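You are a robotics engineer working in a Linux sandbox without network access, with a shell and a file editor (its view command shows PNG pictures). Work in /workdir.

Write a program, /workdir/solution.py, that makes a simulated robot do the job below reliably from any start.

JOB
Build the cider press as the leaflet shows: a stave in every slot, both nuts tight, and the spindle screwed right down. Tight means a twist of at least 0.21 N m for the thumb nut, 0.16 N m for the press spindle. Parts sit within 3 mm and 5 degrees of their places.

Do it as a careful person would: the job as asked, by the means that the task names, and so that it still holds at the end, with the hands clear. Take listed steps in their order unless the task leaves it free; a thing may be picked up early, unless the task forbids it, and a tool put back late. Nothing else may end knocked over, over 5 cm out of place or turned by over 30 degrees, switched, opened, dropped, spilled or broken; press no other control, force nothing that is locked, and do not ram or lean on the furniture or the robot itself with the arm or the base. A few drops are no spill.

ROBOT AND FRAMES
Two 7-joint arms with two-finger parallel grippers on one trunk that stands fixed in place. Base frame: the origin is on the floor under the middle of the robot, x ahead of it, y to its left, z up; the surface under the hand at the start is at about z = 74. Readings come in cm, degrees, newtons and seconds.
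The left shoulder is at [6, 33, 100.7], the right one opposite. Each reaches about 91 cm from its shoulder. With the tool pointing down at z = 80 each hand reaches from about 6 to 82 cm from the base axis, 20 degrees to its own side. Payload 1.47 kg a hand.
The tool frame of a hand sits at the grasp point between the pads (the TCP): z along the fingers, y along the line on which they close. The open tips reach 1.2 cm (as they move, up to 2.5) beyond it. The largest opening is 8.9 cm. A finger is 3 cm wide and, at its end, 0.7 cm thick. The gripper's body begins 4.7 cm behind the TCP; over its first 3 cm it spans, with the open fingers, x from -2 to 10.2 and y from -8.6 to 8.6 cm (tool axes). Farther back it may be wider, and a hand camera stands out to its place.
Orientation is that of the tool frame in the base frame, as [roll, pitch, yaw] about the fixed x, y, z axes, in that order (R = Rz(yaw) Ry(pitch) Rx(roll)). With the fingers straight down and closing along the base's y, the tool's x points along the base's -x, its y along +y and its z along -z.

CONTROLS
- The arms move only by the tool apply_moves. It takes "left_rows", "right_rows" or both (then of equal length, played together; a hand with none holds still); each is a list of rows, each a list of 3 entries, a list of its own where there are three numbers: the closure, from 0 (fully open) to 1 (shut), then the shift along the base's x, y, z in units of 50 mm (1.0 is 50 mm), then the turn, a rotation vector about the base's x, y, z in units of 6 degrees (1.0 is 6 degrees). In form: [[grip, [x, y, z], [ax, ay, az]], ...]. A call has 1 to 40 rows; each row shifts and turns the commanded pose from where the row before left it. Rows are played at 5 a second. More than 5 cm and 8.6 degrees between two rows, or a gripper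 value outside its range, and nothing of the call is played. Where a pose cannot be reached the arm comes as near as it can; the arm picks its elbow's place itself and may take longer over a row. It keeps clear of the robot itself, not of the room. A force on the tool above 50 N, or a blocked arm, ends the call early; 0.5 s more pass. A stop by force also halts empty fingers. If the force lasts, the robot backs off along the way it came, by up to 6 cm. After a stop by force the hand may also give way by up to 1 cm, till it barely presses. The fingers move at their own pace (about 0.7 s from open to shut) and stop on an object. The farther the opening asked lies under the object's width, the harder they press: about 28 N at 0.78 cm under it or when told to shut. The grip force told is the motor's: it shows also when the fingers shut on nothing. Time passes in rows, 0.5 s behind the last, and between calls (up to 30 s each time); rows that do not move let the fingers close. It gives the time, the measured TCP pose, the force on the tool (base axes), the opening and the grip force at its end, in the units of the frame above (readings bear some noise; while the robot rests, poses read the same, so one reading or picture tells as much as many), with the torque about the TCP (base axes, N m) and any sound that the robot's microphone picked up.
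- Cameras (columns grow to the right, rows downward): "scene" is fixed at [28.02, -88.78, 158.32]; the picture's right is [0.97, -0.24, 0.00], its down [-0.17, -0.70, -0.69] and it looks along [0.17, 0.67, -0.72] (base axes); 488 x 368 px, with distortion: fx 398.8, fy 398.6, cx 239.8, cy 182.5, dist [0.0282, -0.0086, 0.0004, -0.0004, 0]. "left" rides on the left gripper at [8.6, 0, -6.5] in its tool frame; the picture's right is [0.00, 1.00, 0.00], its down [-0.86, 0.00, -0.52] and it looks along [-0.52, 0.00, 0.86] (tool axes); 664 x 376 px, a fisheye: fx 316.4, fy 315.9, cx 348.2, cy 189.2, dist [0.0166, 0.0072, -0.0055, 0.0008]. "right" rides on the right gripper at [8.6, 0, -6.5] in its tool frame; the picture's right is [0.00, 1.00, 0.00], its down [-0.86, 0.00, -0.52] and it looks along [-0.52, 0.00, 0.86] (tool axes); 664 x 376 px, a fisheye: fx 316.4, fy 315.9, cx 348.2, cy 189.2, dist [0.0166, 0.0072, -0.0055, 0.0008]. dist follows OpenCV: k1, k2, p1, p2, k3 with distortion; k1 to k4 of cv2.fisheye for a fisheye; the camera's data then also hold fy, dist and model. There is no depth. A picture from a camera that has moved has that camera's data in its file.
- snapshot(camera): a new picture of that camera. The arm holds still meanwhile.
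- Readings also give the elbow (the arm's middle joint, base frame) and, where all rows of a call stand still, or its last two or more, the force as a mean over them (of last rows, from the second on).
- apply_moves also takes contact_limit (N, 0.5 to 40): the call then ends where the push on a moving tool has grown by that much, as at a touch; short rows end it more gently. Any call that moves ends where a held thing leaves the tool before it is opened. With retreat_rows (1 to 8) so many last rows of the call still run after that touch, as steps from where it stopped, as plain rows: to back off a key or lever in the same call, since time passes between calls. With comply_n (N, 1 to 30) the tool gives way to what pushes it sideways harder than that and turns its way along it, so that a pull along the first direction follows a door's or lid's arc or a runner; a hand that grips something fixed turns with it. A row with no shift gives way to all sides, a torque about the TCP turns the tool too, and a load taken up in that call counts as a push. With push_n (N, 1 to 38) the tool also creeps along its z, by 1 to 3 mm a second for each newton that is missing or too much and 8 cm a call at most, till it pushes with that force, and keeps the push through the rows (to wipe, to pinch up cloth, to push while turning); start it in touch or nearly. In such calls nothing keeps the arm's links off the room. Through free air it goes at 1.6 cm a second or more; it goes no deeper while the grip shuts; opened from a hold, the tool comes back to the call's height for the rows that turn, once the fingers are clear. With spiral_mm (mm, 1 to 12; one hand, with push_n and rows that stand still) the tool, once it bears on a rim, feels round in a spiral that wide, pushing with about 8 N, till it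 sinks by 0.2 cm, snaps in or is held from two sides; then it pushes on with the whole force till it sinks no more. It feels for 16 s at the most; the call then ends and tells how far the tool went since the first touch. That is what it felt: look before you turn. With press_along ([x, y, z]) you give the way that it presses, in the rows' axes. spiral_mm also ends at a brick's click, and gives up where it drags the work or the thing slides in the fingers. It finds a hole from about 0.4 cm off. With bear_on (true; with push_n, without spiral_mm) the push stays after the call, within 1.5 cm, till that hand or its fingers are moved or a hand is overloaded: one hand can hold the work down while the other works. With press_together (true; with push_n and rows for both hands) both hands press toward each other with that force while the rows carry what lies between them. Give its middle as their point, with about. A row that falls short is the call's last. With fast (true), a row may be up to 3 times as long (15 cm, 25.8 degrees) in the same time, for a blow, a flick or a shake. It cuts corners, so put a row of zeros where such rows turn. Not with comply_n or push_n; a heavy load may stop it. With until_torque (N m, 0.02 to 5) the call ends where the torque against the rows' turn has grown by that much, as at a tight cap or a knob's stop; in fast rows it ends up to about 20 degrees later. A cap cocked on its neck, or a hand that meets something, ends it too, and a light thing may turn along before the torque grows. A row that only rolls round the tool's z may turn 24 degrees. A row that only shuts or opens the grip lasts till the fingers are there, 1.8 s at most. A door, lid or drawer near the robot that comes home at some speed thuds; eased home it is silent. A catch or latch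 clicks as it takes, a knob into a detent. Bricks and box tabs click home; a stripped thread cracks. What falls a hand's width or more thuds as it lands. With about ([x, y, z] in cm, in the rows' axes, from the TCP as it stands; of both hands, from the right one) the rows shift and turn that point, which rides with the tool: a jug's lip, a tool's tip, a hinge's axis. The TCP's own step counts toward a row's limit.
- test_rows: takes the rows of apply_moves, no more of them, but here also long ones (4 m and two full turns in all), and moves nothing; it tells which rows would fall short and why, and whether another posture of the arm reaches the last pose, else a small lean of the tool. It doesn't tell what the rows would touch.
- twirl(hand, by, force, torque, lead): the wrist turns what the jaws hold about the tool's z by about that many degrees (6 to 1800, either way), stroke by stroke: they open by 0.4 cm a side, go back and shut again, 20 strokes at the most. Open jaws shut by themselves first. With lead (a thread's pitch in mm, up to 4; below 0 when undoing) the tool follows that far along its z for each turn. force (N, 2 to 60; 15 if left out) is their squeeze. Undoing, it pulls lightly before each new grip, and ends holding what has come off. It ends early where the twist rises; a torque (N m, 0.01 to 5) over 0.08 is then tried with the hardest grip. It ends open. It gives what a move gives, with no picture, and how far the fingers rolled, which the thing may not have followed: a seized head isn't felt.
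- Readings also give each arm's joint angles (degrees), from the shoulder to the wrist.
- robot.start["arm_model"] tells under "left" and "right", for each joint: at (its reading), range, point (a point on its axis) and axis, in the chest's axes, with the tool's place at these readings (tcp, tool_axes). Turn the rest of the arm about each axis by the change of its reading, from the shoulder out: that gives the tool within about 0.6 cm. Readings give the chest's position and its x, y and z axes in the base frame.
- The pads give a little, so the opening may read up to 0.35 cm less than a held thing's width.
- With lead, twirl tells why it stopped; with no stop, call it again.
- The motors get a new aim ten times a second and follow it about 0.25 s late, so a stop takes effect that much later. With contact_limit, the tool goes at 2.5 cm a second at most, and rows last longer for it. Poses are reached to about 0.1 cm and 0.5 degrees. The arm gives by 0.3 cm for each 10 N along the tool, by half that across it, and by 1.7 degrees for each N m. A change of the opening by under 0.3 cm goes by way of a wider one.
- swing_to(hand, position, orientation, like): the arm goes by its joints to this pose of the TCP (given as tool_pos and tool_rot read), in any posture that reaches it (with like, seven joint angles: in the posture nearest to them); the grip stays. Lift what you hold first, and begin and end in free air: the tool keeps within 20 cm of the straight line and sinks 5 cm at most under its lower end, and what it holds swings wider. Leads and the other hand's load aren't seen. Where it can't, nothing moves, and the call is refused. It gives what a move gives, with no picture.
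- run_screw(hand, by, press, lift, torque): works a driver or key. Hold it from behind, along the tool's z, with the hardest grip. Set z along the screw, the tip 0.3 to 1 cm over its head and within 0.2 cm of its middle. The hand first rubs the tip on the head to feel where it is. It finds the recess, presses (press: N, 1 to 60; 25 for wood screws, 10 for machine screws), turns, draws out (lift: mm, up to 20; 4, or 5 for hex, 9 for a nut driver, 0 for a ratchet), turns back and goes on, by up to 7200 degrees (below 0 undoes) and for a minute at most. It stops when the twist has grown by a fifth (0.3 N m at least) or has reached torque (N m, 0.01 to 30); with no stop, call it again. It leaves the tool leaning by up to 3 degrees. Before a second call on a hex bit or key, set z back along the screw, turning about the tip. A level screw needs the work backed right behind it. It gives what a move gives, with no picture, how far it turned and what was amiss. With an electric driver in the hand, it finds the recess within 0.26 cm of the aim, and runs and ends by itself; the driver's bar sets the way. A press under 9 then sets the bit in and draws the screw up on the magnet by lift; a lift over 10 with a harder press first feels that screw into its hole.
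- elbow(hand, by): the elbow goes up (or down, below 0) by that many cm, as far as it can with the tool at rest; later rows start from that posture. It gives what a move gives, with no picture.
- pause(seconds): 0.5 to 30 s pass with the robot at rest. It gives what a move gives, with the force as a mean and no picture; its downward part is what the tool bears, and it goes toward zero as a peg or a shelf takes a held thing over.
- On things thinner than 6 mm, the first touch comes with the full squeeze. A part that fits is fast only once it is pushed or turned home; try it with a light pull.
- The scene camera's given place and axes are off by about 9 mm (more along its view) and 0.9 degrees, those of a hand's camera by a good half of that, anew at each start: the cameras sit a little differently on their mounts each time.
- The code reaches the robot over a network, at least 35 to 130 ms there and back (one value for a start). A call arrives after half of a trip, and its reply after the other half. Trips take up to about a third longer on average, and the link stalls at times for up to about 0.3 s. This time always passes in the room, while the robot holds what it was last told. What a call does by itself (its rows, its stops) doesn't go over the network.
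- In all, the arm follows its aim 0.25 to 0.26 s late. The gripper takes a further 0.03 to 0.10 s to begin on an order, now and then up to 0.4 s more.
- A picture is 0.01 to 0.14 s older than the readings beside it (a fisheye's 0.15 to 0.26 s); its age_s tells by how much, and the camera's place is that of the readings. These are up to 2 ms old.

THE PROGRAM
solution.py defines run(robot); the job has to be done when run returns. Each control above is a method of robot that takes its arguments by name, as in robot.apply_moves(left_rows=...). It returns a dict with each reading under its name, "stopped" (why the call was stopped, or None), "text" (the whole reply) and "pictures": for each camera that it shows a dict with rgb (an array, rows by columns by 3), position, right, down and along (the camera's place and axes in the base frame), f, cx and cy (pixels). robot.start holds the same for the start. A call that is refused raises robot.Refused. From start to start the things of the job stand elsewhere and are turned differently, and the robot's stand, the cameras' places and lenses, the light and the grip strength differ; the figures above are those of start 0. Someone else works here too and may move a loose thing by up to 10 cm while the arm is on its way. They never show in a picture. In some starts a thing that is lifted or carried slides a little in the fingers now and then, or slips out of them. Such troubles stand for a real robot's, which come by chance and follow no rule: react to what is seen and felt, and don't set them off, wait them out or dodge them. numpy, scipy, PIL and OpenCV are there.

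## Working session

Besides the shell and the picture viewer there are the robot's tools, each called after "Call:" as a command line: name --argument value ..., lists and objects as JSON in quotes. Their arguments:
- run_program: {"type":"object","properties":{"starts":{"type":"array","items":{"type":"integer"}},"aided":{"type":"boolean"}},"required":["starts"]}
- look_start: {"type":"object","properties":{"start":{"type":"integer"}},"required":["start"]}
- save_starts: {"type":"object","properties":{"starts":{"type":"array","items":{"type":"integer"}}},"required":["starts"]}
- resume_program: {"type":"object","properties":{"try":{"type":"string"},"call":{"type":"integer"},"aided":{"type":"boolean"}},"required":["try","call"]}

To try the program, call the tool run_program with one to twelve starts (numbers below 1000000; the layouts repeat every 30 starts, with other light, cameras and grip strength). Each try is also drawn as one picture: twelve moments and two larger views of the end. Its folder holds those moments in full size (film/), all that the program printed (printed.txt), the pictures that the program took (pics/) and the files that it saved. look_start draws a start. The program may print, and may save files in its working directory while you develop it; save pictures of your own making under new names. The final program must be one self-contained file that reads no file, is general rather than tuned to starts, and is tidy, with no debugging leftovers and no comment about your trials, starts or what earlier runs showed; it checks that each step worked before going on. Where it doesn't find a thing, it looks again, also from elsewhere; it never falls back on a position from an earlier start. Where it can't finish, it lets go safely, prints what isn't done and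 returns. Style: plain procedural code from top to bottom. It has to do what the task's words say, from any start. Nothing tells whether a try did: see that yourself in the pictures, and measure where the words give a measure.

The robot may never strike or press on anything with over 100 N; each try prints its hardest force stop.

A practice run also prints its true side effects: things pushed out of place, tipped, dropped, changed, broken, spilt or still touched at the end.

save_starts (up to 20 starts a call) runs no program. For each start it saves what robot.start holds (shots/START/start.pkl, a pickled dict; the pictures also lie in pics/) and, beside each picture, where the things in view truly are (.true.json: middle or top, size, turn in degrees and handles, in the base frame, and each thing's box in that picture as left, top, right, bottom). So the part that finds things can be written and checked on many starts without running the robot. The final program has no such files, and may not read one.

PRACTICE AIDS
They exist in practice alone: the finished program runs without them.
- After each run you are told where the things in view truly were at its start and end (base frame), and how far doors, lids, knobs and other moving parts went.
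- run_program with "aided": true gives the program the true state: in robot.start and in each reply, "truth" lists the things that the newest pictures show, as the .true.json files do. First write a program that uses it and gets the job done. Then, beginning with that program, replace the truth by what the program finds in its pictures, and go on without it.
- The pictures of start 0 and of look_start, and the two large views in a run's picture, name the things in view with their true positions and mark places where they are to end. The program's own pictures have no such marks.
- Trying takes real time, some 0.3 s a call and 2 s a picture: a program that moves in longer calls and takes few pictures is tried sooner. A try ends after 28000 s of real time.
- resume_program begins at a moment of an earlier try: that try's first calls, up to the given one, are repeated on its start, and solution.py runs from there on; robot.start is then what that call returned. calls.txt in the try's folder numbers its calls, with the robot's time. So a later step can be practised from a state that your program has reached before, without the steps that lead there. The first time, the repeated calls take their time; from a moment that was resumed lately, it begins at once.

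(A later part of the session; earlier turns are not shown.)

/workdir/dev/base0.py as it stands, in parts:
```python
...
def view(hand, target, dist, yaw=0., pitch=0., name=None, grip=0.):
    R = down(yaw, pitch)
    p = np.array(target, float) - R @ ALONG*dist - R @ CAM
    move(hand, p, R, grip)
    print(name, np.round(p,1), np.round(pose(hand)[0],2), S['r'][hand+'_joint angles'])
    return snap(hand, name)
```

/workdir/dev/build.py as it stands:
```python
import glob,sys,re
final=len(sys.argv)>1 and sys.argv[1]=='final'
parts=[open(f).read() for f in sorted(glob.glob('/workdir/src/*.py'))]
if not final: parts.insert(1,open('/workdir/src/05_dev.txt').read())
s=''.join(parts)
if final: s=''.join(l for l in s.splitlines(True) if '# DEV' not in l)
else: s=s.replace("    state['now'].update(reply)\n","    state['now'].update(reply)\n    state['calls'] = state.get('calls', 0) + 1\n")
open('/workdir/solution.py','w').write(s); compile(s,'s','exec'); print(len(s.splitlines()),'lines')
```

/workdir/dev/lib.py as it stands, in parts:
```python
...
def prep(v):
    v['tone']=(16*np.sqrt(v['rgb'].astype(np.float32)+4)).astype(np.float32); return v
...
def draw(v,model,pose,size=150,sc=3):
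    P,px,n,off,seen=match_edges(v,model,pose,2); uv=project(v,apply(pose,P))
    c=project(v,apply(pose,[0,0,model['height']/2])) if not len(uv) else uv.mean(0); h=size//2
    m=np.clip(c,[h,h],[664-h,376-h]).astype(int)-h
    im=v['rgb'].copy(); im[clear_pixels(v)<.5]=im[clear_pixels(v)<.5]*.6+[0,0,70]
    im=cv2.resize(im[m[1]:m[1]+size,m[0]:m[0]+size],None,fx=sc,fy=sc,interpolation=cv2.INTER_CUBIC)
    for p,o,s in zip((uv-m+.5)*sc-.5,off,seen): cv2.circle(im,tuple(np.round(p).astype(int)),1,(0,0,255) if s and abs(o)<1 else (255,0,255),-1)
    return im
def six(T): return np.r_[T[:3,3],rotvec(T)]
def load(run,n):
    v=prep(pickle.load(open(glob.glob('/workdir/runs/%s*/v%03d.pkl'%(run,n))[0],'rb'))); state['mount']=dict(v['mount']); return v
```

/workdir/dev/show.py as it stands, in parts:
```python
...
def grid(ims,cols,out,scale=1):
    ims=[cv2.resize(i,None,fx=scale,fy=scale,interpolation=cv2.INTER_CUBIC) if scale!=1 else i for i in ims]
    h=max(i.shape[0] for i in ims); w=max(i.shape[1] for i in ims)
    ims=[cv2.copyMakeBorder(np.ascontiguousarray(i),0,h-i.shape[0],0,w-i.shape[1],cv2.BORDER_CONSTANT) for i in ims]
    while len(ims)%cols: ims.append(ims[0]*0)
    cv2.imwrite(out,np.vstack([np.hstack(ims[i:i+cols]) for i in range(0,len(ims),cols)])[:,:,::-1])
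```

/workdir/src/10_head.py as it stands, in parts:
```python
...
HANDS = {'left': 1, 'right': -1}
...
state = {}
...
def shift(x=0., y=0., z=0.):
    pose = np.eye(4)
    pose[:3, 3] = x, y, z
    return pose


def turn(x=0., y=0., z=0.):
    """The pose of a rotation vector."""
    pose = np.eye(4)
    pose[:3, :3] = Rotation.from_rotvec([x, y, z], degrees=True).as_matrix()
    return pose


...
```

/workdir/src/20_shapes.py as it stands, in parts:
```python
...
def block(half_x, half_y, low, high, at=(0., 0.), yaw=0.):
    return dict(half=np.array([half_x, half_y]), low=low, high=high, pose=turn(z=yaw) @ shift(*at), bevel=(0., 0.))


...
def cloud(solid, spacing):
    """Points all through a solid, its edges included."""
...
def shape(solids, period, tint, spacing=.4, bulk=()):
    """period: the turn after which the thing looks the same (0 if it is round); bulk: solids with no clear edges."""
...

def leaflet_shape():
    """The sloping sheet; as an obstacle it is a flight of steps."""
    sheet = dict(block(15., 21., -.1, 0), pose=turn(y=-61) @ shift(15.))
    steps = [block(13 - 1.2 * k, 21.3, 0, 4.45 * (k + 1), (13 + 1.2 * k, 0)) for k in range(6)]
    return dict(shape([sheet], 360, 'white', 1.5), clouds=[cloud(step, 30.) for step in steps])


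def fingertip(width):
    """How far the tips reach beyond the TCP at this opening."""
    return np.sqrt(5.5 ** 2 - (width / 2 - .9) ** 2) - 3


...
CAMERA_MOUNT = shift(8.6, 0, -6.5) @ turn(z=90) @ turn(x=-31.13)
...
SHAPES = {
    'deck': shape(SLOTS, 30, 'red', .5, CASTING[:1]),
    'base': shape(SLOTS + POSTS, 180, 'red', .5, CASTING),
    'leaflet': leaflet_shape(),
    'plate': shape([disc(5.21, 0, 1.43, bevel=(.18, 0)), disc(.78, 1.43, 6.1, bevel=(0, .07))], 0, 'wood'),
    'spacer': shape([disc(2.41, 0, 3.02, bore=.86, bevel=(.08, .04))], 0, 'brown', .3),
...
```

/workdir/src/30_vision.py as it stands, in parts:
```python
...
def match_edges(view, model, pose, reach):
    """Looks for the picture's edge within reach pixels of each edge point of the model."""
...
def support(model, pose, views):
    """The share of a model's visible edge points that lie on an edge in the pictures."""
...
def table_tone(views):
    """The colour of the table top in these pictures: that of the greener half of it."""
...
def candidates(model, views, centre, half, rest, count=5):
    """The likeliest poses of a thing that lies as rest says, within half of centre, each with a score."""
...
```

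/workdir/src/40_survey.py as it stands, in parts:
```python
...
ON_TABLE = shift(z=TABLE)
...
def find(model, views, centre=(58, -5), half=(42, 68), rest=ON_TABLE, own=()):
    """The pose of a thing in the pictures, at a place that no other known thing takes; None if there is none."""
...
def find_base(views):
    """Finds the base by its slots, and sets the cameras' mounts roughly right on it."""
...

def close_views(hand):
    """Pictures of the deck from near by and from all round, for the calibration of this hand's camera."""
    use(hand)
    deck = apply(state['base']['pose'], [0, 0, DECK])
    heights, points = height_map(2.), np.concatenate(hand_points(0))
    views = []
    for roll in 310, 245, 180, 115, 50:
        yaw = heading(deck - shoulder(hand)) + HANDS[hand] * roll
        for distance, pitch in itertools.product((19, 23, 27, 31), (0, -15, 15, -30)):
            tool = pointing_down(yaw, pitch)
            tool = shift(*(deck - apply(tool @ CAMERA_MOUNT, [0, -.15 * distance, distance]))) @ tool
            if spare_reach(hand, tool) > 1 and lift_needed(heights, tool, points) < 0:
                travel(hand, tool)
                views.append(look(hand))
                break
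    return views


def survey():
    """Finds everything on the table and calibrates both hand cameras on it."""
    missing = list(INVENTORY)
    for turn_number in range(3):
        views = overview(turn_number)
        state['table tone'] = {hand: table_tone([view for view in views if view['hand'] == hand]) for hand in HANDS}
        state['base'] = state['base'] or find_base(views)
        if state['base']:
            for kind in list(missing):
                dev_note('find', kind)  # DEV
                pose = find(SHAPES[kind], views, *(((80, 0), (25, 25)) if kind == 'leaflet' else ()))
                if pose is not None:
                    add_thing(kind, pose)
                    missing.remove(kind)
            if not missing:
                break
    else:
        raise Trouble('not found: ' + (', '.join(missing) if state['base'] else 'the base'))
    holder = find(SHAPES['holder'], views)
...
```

```bash
cd /workdir; cat dev/survey0.py; cat dev/show.py; ls runs/016_start20 shots/20 shots/20/pics; cat dev/base1.py
```

```text
import pickle
def call(name, **kw):
    r=getattr(state['robot'],name)(**kw); state['now'].update(r); return r
def tool_pose(hand):
    now=state['now']; pose=shift(*now[hand+'_tool_pos']); pose[:3,:3]=Rotation.from_euler('xyz',now[hand+'_tool_rot'],degrees=True).as_matrix(); return pose
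def between(hand,a,b,roll):
    la,ya=lean_and_yaw(a); lb,yb=lean_and_yaw(b); s=HANDS[hand]
    ya+=s*360*round((roll-s*(ya-heading(a[:3,3]-shoulder(hand))))/360)
    yb=heading(b[:3,3]-shoulder(hand))+s*wrist_roll(hand,b)
    n=int(max(1,np.ceil(np.linalg.norm(b[:3,3]-a[:3,3])/4),np.ceil(np.hypot(yb-ya,np.linalg.norm(lb-la))/8)))
    return [shift(*(a[:3,3]+(b[:3,3]-a[:3,3])*t))@turn(*(la+(lb-la)*t))@pointing_down(ya+(yb-ya)*t) for t in np.linspace(0,1,n+1)]
def move(hand,b):
    P=between(hand,tool_pose(hand),b,state['now'][hand+'_joint angles'][6]+180)
    rows=[[1.,((q[:3,3]-p[:3,3])/5).tolist(),(rotvec(q@inv(p))/6).tolist()] for p,q in zip(P,P[1:])]+[[1.,[0,0,0],[0,0,0]]]*3
    for i in range(0,len(rows),40): r=call('apply_moves',**{hand+'_rows':rows[i:i+40]})
    t=tool_pose(hand); print(hand,np.round(t[:3,3]-b[:3,3],1),np.round(rotvec(t@inv(b)),1),round(spare_reach(hand,b),1),round(wrist_roll(hand,b)),state['now'][hand+'_joint angles'],r['stopped'] or '')
def snap(hand):
    p=call('snapshot',camera=hand)['pictures'][hand]
    state['log'].append(dict(p,hand=hand,tool=tool_pose(hand),width=state['now'][hand+'_gripper_width']))
def run(robot):
    state.update(robot=robot,now=dict(robot.start),log=[])
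    park=lambda h: shift(26,50*HANDS[h],112)@pointing_down(130*HANDS[h])
    move('right',park('right'))
    for h,s in HANDS.items():
        for x,y in((42,40),(68,38),(66,10),(44,10)):
            move(h,shift(x,y*s,112)@pointing_down(180-10*s,-28)); snap(h)
        move(h,park(h))
    pickle.dump(state['log'],open('survey.pkl','wb'))
import pickle,sys,cv2,numpy as np
def img(f):
    r=pickle.load(open(f,'rb')); return list(r['pictures'].values())[0]
def grid(ims,cols,out,scale=1):
    ims=[cv2.resize(i,None,fx=scale,fy=scale,interpolation=cv2.INTER_CUBIC) if scale!=1 else i for i in ims]
    h=max(i.shape[0] for i in ims); w=max(i.shape[1] for i in ims)
    ims=[cv2.copyMakeBorder(np.ascontiguousarray(i),0,h-i.shape[0],0,w-i.shape[1],cv2.BORDER_CONSTANT) for i in ims]
    while len(ims)%cols: ims.append(ims[0]*0)
    cv2.imwrite(out,np.vstack([np.hstack(ims[i:i+cols]) for i in range(0,len(ims),cols)])[:,:,::-1])
runs/016_start20:
calls.txt
film
film.png
pics
printed.txt
solution.py
survey.pkl

shots/20:
pics
start.pkl

shots/20/pics:
000_left.json
000_left.png
000_left.true.json
000_right.json
000_right.png
000_right.true.json
000_scene.json
000_scene.png
000_scene.true.json
import numpy as np, cv2, pickle
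from scipy.spatial.transform import Rotation as Rot
np.set_printoptions(precision=2,suppress=True,linewidth=200)
S = {'r': {}, 'grip': {'left': 0., 'right': 0.}}
SIDE = {'left': 1, 'right': -1}
UP = np.array([0, 0, 1.])
def call(name, **kw):
    r = getattr(S['robot'], name)(**kw); S['r'].update(r); return r
def pose(hand):
    r = S['r']
    return np.array(r[hand+'_tool_pos'], float), Rot.from_euler('xyz', r[hand+'_tool_rot'], degrees=True).as_matrix()
def turn(v): return Rot.from_rotvec(v, degrees=True).as_matrix()
def frame(yaw, pitch=0.): return turn([0,0,yaw]) @ turn([0,-pitch,0]) @ np.diag([-1., 1, -1])
def split(R):
    ax = np.cross(-UP, R[:,2]); s = np.linalg.norm(ax)
    lean = ax/max(s,1e-9)*np.degrees(np.arctan2(s, -R[2,2]))
    y = (turn(-lean) @ R)[:,1]
    return lean, np.degrees(np.arctan2(-y[0], y[1]))
def azimuth(hand, p): return np.degrees(np.arctan2(p[1]-33*SIDE[hand], p[0]-6))
def rows_to(hand, p1, R1, step=4.):
    p0, R0 = pose(hand); s = SIDE[hand]
    l0, y0 = split(R0); l1, y1 = split(R1)
    u0 = s*(y0-azimuth(hand,p0)); y0 += s*360*round((S['r'][hand+'_joint angles'][6]+180-u0)/360)
    y1 = azimuth(hand,p1)+s*((s*(y1-azimuth(hand,p1)))%360)
    n = int(max(1, np.ceil(np.linalg.norm(p1-p0)/step), np.ceil(np.hypot(y1-y0, np.linalg.norm(l1-l0))/8)))
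    Rs = [turn(l0+(l1-l0)*i/n) @ frame(y0+(y1-y0)*i/n) for i in range(n+1)]
    return [[S['grip'][hand], ((p1-p0)/n/5).tolist(), (Rot.from_matrix(b@a.T).as_rotvec(degrees=True)/6).tolist()] for a,b in zip(Rs,Rs[1:])]
def still(hand,n): return [[S['grip'][hand],[0,0,0],[0,0,0]]]*n
def st(hand, tag):
    r=S['r']; print(tag, r[hand+'_tool_pos'], r[hand+'_tool_rot'], 'F',r[hand+'_force'], 'T',r[hand+'_torque'], 'w',r[hand+'_gripper_width'], r[hand+'_gripper_force'], r['stopped'] or '', [l for l in r['text'].split('\n') if 'sound' in l or 'heard' in l])
def move(hand, p, R=None, step=4., tail=0, **kw):
    R = pose(hand)[1] if R is None else R
    rows = rows_to(hand, np.array(p,float), R, step)+still(hand,tail)
    for i in range(0, len(rows), 40):
        r = call('apply_moves', **{hand+'_rows': rows[i:i+40]}, **kw)
        if r['stopped']: break
    return r
def grip(hand, w):
    S['grip'][hand] = float(np.clip(1-w/8.9,0,1)); return call('apply_moves', **{hand+'_rows': still(hand,3)})
def snap(hand, name=None):
    r = call('snapshot', camera=hand)
    if name: pickle.dump(dict(S['r']), open(name+'.pkl', 'wb'))
    return r['pictures'][hand]
def fine(hand, p, R, tip=0., tol=0.04):
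    p=np.array(p,float); k=np.array([0,0,tip])
    for i in range(4):
        t,Rm=pose(hand); e=p+R@k-(t+Rm@k); w=Rot.from_matrix(R@Rm.T).as_rotvec(degrees=True)
        if np.hypot(*e[:2])<tol and np.linalg.norm(w)<.45: break
        if np.linalg.norm(w)>.45: move(hand,p,R,tail=1)
        else: move(hand,t+e,Rm,tail=1)
    t,Rm=pose(hand); print('   fine',i,p+R@k-(t+Rm@k),Rot.from_matrix(R@Rm.T).as_rotvec(degrees=True))
def tipz(w): return 1.2+5.5*np.sqrt(1-((w/2-0.9)/5.5)**2)-4.2
def up(hand,z): p,R=pose(hand); move(hand,[p[0],p[1],z],R)
def pick(hand,xy,ztip,yaw,w,wopen,name,zs=100,pitch=0):
    R=frame(yaw,pitch); p=np.array([xy[0],xy[1],ztip])-R[:,2]*tipz(w)
    grip(hand,wopen); move(hand,[p[0],p[1],zs],R); move(hand,p+UP*8,R,tail=3)
    if name: snap(hand,name+'_hover')
    move(hand,p+UP*1,R); fine(hand,p+UP*1,R); move(hand,p,R,step=.5,contact_limit=6); fine(hand,p,R,tol=.06); st(hand,'at')
    t=pose(hand)[0]; grip(hand,0); st(hand,'gripped')
    move(hand,p+UP*4,R,step=1); move(hand,[p[0],p[1],zs],R,tail=3); st(hand,'lifted')
    if name: snap(hand,name+'_held')
    return p[2]
def put(hand,xy,zt,zend,yaw,tip,wopen,name,zs=100,pitch=0,lim=6):
    R=frame(yaw,pitch); p=np.array([xy[0],xy[1],zt])
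    move(hand,[p[0],p[1],zs],R); move(hand,p+UP*.3,R,step=2); fine(hand,p+UP*.3,R,tip)
    if name: call('pause',seconds=.5); snap(hand,name+'_over')
    t,Rm=pose(hand); move(hand,[t[0],t[1],zend],Rm,step=.25,contact_limit=lim); st(hand,'down')
    grip(hand,wopen); st(hand,'open'); up(hand,pose(hand)[0][2]+8); call('pause',seconds=.5)
    if name: snap(hand,name+'_after')
    up(hand,zs)
```

View /workdir/start0/pics/000_scene.png

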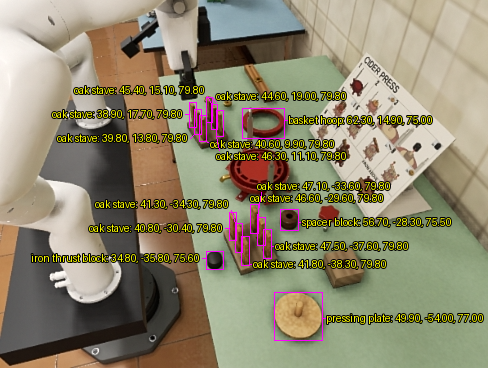

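```bash
cd /workdir; cat > dev/t1.py <<'E'
exec(open('/workdir/dev/lib.py').read())
views=[prep(v) for v in pickle.load(open('runs/016_start20/survey.pkl','rb'))]
grid([v['rgb'] for v in views],2,'view/a.png',1)
E
python3 dev/t1.py
```

```text
(no output)
```

View /workdir/view/a.png

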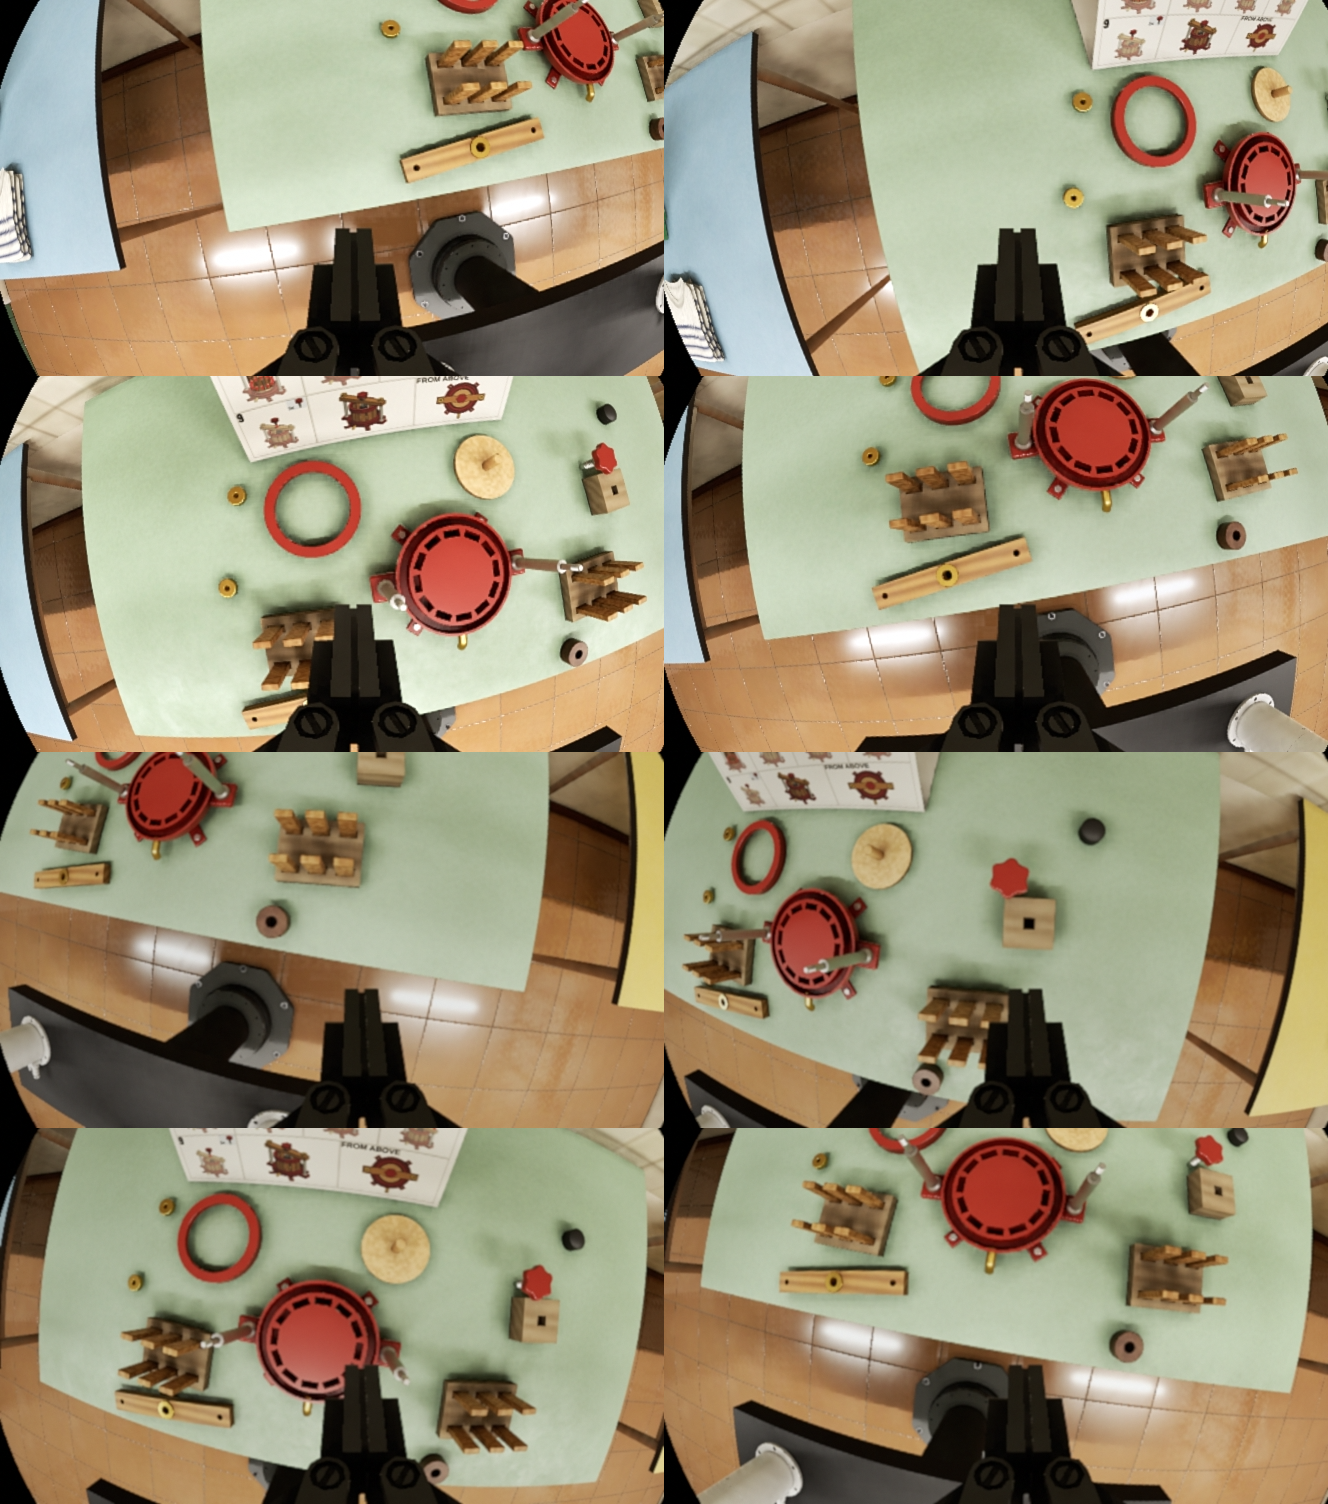

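```bash
cd /workdir; python3 - <<'E'
s=open('src/20_shapes.py').read()
old=s[s.index('def leaflet_shape():'):s.index('def fingertip')]
new='''def leaflet_shape():
    """It is found by the foot of its sloping sheet; as an obstacle it is a flight of steps."""
    foot = shape([dict(block(5., 21., -.1, 0), pose=turn(y=-61) @ shift(5.))], 120, 'white', 1.)
    steps = [block(13 - 1.2 * k, 21.3, 0, 4.45 * (k + 1), (13 + 1.2 * k, 0)) for k in range(6)]
    return dict(foot, edges=foot['edges'][foot['edges'][:, 0, 2] < 8], clouds=[cloud(step, 30.) for step in steps])


'''
open('src/20_shapes.py','w').write(s.replace(old,new))
E
cat > dev/t1.py <<'E'
exec(open('/workdir/dev/lib.py').read())
views=[prep(v) for v in pickle.load(open('runs/016_start20/survey.pkl','rb'))]
state.update(things=[],mount=dict.fromkeys(HANDS,CAMERA_MOUNT))
state['table tone'] = {hand: table_tone([view for view in views if view['hand'] == hand]) for hand in HANDS}
b=find_base(views); print(six(b['pose']))
t=time.time()
print([(round(s,2),six(p)) for s,p in candidates(SHAPES['leaflet'],views,(80,0),(25,25),ON_TABLE)])
p=find(SHAPES['leaflet'],views,(80,0),(25,25)); print(six(p),time.time()-t)
grid([draw(v,SHAPES['leaflet'],p,370,1) for v in views if len(match_edges(v,SHAPES['leaflet'],p,2)[0])],3,'view/a.png',1)
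E
python3 dev/t1.py
```

```text
  candidate 0.65 0.83 [63.95 -5.71 74.  ]
  candidate 0.72 0.83 [63.63 -5.83 74.  ]
  candidate 0.26 0.46 [63.02 -7.39 74.  ]
  candidate 0.93 0.81 [63.52 -5.39 74.  ]
  candidate 0.3 0.33 [61.69 -5.07 74.  ]
  candidate 0.93 0.97 [63.76 -5.3  74.  ]
  candidate 0.6 0.81 [63.55 -5.82 74.  ]
  candidate 0.66 0.63 [63.79 -5.89 74.  ]
  candidate 0.26 0.31 [62.29 -6.76 74.  ]
  candidate 0.54 0.62 [63.71 -5.6  74.  ]
  candidate 0.93 0.92 [63.64 -5.62 74.  ]
  candidate 0.3 0.29 [62.06 -4.68 74.  ]
  candidate 0.29 0.28 [63.77 -7.35 74.  ]
[63.59 -5.3  74.    0.    0.   -0.05]
[(0.78, array([87.2 , -1.8 , 74.  ,  0.  ,  0.  ,  2.45])), (0.78, array([87.2 , -3.6 , 74.  ,  0.  ,  0.  ,  2.45])), (0.77, array([86.6 ,  5.4 , 74.  ,  0.  ,  0.  ,  2.45])), (0.76, array([87.2 ,  0.6 , 74.  ,  0.  ,  0.  ,  2.45])), (0.74, array([87.2 , -6.  , 74.  ,  0.  ,  0.  ,  2.45]))]
  candidate 0.78 0.66 [87.04 -1.39 74.  ]
  candidate 0.78 0.64 [87.09 -3.35 74.  ]
  candidate 0.77 0.63 [86.88  5.27 74.  ]
  candidate 0.76 0.81 [86.97  0.92 74.  ]
  candidate 0.74 0.6 [87.15 -5.91 74.  ]
[86.97  0.92 74.    0.    0.    1.36] 1.972031831741333
```

```bash
cd /workdir; python3 - <<'E'
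s=open('src/40_survey.py').read()
s=s.replace('''def close_views(hand):''','''def find_leaflet(views):
    """The leaflet's foot shows where it stands; sliding the model along that finds its ends."""
    foot = find(SHAPES['leaflet'], views, (80, 0), (25, 25))
    slid = [] if foot is None else [foot @ shift(y=y) for y in np.arange(-9, 9, .3)]
    return max(slid, key=lambda pose: support(SHAPES['leaflet'], pose, views), default=None)


def close_views(hand):''')
s=s.replace("pose = find(SHAPES[kind], views, *(((80, 0), (25, 25)) if kind == 'leaflet' else ()))","pose = find_leaflet(views) if kind == 'leaflet' else find(SHAPES[kind], views)")
open('src/40_survey.py','w').write(s)
E
python3 dev/build.py
```

```text
741 lines
```

Call:
run_program --starts '[0,29]'

```text
start 0: the program ran to its end; ended at 109 s after 41 calls; force stops 0; side effects: none; picture: runs/017_start0/film.png
truly, at the start (base frame, cm): oak stave middle [38.9, 17.7, 79.8], turned -78.0 degrees; oak stave middle [39.8, 13.8, 79.8], turned -78.0 degrees; oak stave middle [40.6, 9.9, 79.8], turned -78.0 degrees; oak stave middle [44.6, 19.0, 79.8], turned -78.0 degrees; oak stave middle [45.4, 15.1, 79.8], turned -78.0 degrees; oak stave middle [46.3, 11.1, 79.8], turned -78.0 degrees; oak stave middle [40.8, -30.4, 79.8], turned -83.0 degrees; oak stave middle [41.3, -34.3, 79.8], turned -83.0 degrees; oak stave middle [41.8, -38.3, 79.8], turned -83.0 degrees; oak stave middle [46.6, -29.6, 79.8], turned -83.0 degrees; oak stave middle [47.1, -33.6, 79.8], turned -83.0 degrees; oak stave middle [47.5, -37.6, 79.8], turned -83.0 degrees; pressing plate middle [49.9, -54.0, 77.0], turned -99.0 degrees; spacer block middle [56.7, -28.3, 75.5], turned 168.0 degrees; iron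 thrust block middle [34.8, -35.8, 75.6], turned -171.0 degrees; basket hoop middle [62.3, 14.9, 75.0], turned -119.0 degrees
truly, at the end (base frame, cm): oak stave middle [38.9, 17.7, 79.8], turned -78.0 degrees; oak stave middle [39.8, 13.8, 79.8], turned -78.0 degrees; oak stave middle [40.6, 9.9, 79.8], turned -78.0 degrees; oak stave middle [44.6, 19.0, 79.8], turned -78.0 degrees; oak stave middle [45.4, 15.1, 79.8], turned -78.0 degrees; oak stave middle [46.3, 11.1, 79.8], turned -78.0 degrees; oak stave middle [40.8, -30.4, 79.8], turned -83.0 degrees; oak stave middle [41.3, -34.3, 79.8], turned -83.0 degrees; oak stave middle [41.8, -38.3, 79.8], turned -83.0 degrees; oak stave middle [46.6, -29.6, 79.8], turned -83.0 degrees; oak stave middle [47.1, -33.6, 79.8], turned -83.0 degrees; oak stave middle [47.5, -37.6, 79.8], turned -83.0 degrees; pressing plate middle [49.9, -54.0, 77.0], turned -99.0 degrees; spacer block middle [56.7, -28.3, 75.5], turned 168.0 degrees; iron thrust block middle [34.8, -35.8, 75.6], turned -171.0 degrees; basket hoop middle [62.3, 14.9, 75.0], turned -119.0 degrees
.47 0.81 [ 44.41 -34.28  74.  ]
[20 42s]   candidate 0.23 0.47 [ 43.9  -30.33  74.  ]
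[20 42s] find rack
[20 42s]   candidate 0.48 0.79 [42.83 14.09 74.  ]
[20 42s] find beam
[20 42s]   candidate 0.72 0.82 [67.81 39.21 74.  ]
[20 42s]   candidate 0.49 0.59 [67.94 37.15 74.  ]
[20 42s]   candidate 0.44 0.56 [67.65 41.7  74.  ]
[20 42s]   candidate 0.42 0.48 [67.12 49.9  74.  ]
[20 42s]   candidate 0.33 0.43 [68.48 28.52 74.  ]
[20 42s] find hoop
[20 42s]   candidate 0.94 0.89 [62.59 14.62 74.  ]
[20 42s] find plate
[20 42s]   candidate 0.63 0.92 [ 50.1  -54.29  74.  ]
[20 42s]   candidate 0.23 0.23 [ 65.17 -46.91  74.  ]
[20 42s] find spindle
[20 42s]   candidate 0.79 0.84 [ 65.39 -33.62  74.  ]
[20 42s]   candidate 0.27 0.36 [ 78.91 -24.98  74.  ]
[20 42s]   candidate 0.22 0.34 [ 78.74 -10.89  74.  ]
[20 42s] find spacer
[20 42s]   candidate 0.79 0.86 [ 56.87 -28.68  74.  ]
[20 42s] find thrust block
[20 42s]   candidate 0.64 0.84 [ 35.05 -36.11  74.  ]
[20 42s]   candidate 0.28 0.22 [16.42 26.2  74.  ]
[20 42s]   candidate 0.22 0.19 [19.97 26.28 74.  ]
[20 42s]   candidate 0.21 0.15 [16.5  -3.54 74.  ]
[20 42s]   candidate 0.2 0.27 [19.95 24.42 74.  ]
[20 42s] find nut
[20 42s]   candidate 0.49 0.75 [53.18 28.42 74.  ]
[20 42s]   candidate 0.42 0.67 [46.81 32.59 74.  ]
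[20 42s] find nut
[20 42s]   candidate 0.49 0.75 [53.18 28.42 74.  ]
[20 42s]   candidate 0.42 0.67 [46.81 32.59 74.  ]
[20 42s]   candidate 0.73 0.87 [ 64.18 -46.32  74.  ]
[20 42s]   candidate 0.28 0.41 [ 64.22 -43.58  74.  ]
[22 72s] picture 9
[24 75s] picture 10
[26 78s] picture 11
[28 81s] picture 12
[30 84s] picture 13
[33 96s] picture 14
[35 100s] picture 15
[37 102s] picture 16
[39 106s] picture 17
[41 109s] picture 18
[41 109s] mounts [array([-0.22,  0.42, -0.22, -0.23, -0.31,  0.04]), array([-0.37, -0.19, -0.48, -0.02, -0.24,  0.3 ])]
[41 109s] things [('base', array([ 53.5, -10. ,   0. ]), 0.85), ('leaflet', array([ 77.38, -13.71,   1.62]), 0.26), ('rack', array([ 44.19, -33.92, -82.75]), 0.75), ('rack', array([ 42.61,  14.45, -77.52]), 0.75), ('beam', array([ 67.6 ,  39.47, -86.53]), 0.85), ('hoop', array([62.35, 14.96, -0.5 ]), 0.88), ('plate', array([ 49.9 , -53.92,  -0.5 ]), 0.92), ('spindle', array([ 65.17, -33.25,  -4.91]), 0.8), ('spacer', array([ 56.65, -28.3 ,  -0.5 ]), 0.79), ('thrust block', array([ 34.8 , -35.77,  -0.5 ]), 0.68), ('nut', array([52.96, 28.78, -0.5 ]), 0.82), ('nut', array([52.96, 28.78, -0.5 ]), 0.82), ('holder', array([ 63.97, -45.96,  -0.2 ]), 0.9)]

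start 29: the program ran to its end; ended at 106 s after 41 calls; force stops 0; side effects: none; picture: runs/017_start29/film.png
truly, at the start (base frame, cm): oak stave middle [26.3, 16.5, 79.8], turned -66.0 degrees; oak stave middle [27.9, 12.8, 79.8], turned -66.0 degrees; oak stave middle [29.6, 9.2, 79.8], turned -66.0 degrees; oak stave middle [31.6, 18.8, 79.8], turned -66.0 degrees; oak stave middle [33.2, 15.2, 79.8], turned -66.0 degrees; oak stave middle [34.9, 11.5, 79.8], turned -66.0 degrees; oak stave middle [30.8, -19.3, 79.8], turned -64.0 degrees; oak stave middle [32.6, -22.9, 79.8], turned -64.0 degrees; oak stave middle [34.3, -26.5, 79.8], turned -64.0 degrees; oak stave middle [36.0, -16.7, 79.8], turned -64.0 degrees; oak stave middle [37.8, -20.3, 79.8], turned -64.0 degrees; oak stave middle [39.5, -23.9, 79.8], turned -64.0 degrees; pressing plate middle [57.9, -10.5, 77.0], turned 178.0 degrees; spacer block middle [22.8, -23.5, 75.5], turned 53.0 degrees; iron thrust block middle [46.1, -34.5, 75.6], turned -17.0 degrees; basket hoop middle [53.0, 21.9, 75.0], turned 118.0 degrees
truly, at the end (base frame, cm): oak stave middle [26.3, 16.5, 79.8], turned -66.0 degrees; oak stave middle [27.9, 12.8, 79.8], turned -66.0 degrees; oak stave middle [29.6, 9.2, 79.8], turned -66.0 degrees; oak stave middle [31.6, 18.8, 79.8], turned -66.0 degrees; oak stave middle [33.2, 15.2, 79.8], turned -66.0 degrees; oak stave middle [34.9, 11.5, 79.8], turned -66.0 degrees; oak stave middle [30.8, -19.3, 79.8], turned -64.0 degrees; oak stave middle [32.6, -22.9, 79.8], turned -64.0 degrees; oak stave middle [34.3, -26.5, 79.8], turned -64.0 degrees; oak stave middle [36.0, -16.7, 79.8], turned -64.0 degrees; oak stave middle [37.8, -20.3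, 79.8], turned -64.0 degrees; oak stave middle [39.5, -23.9, 79.8], turned -64.0 degrees; pressing plate middle [57.9, -10.5, 77.0], turned 178.0 degrees; spacer block middle [22.8, -23.5, 75.5], turned 53.0 degrees; iron thrust block middle [46.1, -34.5, 75.6], turned -17.0 degrees; basket hoop middle [53.0, 21.9, 75.0], turned 118.0 degrees
0.47 [69.85 -7.93 74.  ]
[20 40s]   candidate 0.72 0.43 [69.16  3.31 74.  ]
[20 40s]   candidate 0.69 0.45 [69.96 -9.92 74.  ]
[20 40s] find rack
[20 40s]   candidate 0.55 0.84 [30.37 14.23 74.  ]
[20 40s]   candidate 0.45 0.82 [ 34.97 -21.36  74.  ]
[20 40s]   candidate 0.24 0.51 [31.97 10.61 74.  ]
[20 40s] find rack
[20 40s]   candidate 0.45 0.82 [ 34.97 -21.36  74.  ]
[20 40s] find beam
[20 40s]   candidate 0.65 0.9 [49.97 36.92 74.  ]
[20 40s]   candidate 0.45 0.63 [52.14 36.67 74.  ]
[20 40s]   candidate 0.43 0.28 [92.52 50.61 74.  ]
[20 40s]   candidate 0.42 0.67 [47.76 37.18 74.  ]
[20 40s]   candidate 0.42 0.27 [92.55 48.45 74.  ]
[20 40s] find hoop
[20 40s]   candidate 0.93 0.96 [52.78 22.13 74.  ]
[20 40s] find plate
[20 40s]   candidate 0.77 0.94 [ 57.66 -10.29  74.  ]
[20 40s] find spindle
[20 40s]   candidate 0.71 0.78 [ 54.36 -27.36  74.  ]
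[20 40s] find spacer
[20 40s]   candidate 0.31 0.93 [ 22.54 -23.31  74.  ]
[20 40s] find thrust block
[20 40s]   candidate 0.81 0.92 [ 45.88 -34.22  74.  ]
[20 40s]   candidate 0.32 0.25 [19.5  27.19 74.  ]
[20 40s]   candidate 0.3 0.3 [ 19.57 -26.71  74.  ]
[20 40s]   candidate 0.29 0.24 [ 19.55 -28.67  74.  ]
[20 40s]   candidate 0.28 0.3 [19.5  20.17 74.  ]
[20 40s] find nut
[20 40s]   candidate 0.77 0.81 [54.88 44.86 74.  ]
[20 40s]   candidate 0.52 0.79 [36.03 44.14 74.  ]
[20 40s] find nut
[20 40s]   candidate 0.77 0.81 [54.88 44.86 74.  ]
[20 40s]   candidate 0.52 0.79 [36.03 44.14 74.  ]
[20 40s]   candidate 0.65 0.81 [ 55.02 -33.17  74.  ]
[22 70s] picture 9
[24 73s] picture 10
[26 76s] picture 11
[28 79s] picture 12
[30 82s] picture 13
[33 94s] picture 14
[35 97s] picture 15
[37 100s] picture 16
[39 103s] picture 17
[41 106s] picture 18
[41 106s] mounts [array([-0.02, -0.19,  0.41,  0.11,  0.09, -0.33]), array([ 0.3 , -0.1 , -0.34,  0.17,  0.09,  0.47])]
[41 106s] things [('base', array([43.5 , -0.01,  0.02]), 0.9), ('leaflet', array([69.53, -3.64,  3.62]), 0.32), ('rack', array([ 30.58,  14.  , -65.88]), 0.78), ('rack', array([ 35.15, -21.59, -63.92]), 0.77), ('beam', array([50.14, 36.67, -6.64]), 0.92), ('hoop', array([52.96, 21.9 , -0.5 ]), 0.92), ('plate', array([ 57.82, -10.5 ,  -0.5 ]), 0.94), ('spindle', array([ 54.55, -27.58,  -2.75]), 0.67), ('spacer', array([ 22.71, -23.57,  -0.5 ]), 0.85), ('thrust block', array([ 46.06, -34.45,  -0.5 ]), 0.92), ('nut', array([55.03, 44.56, -0.5 ]), 0.83), ('nut', array([55.03, 44.56, -0.5 ]), 0.83), ('holder', array([ 55.22, -33.41, -17.67]), 0.76)]
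```

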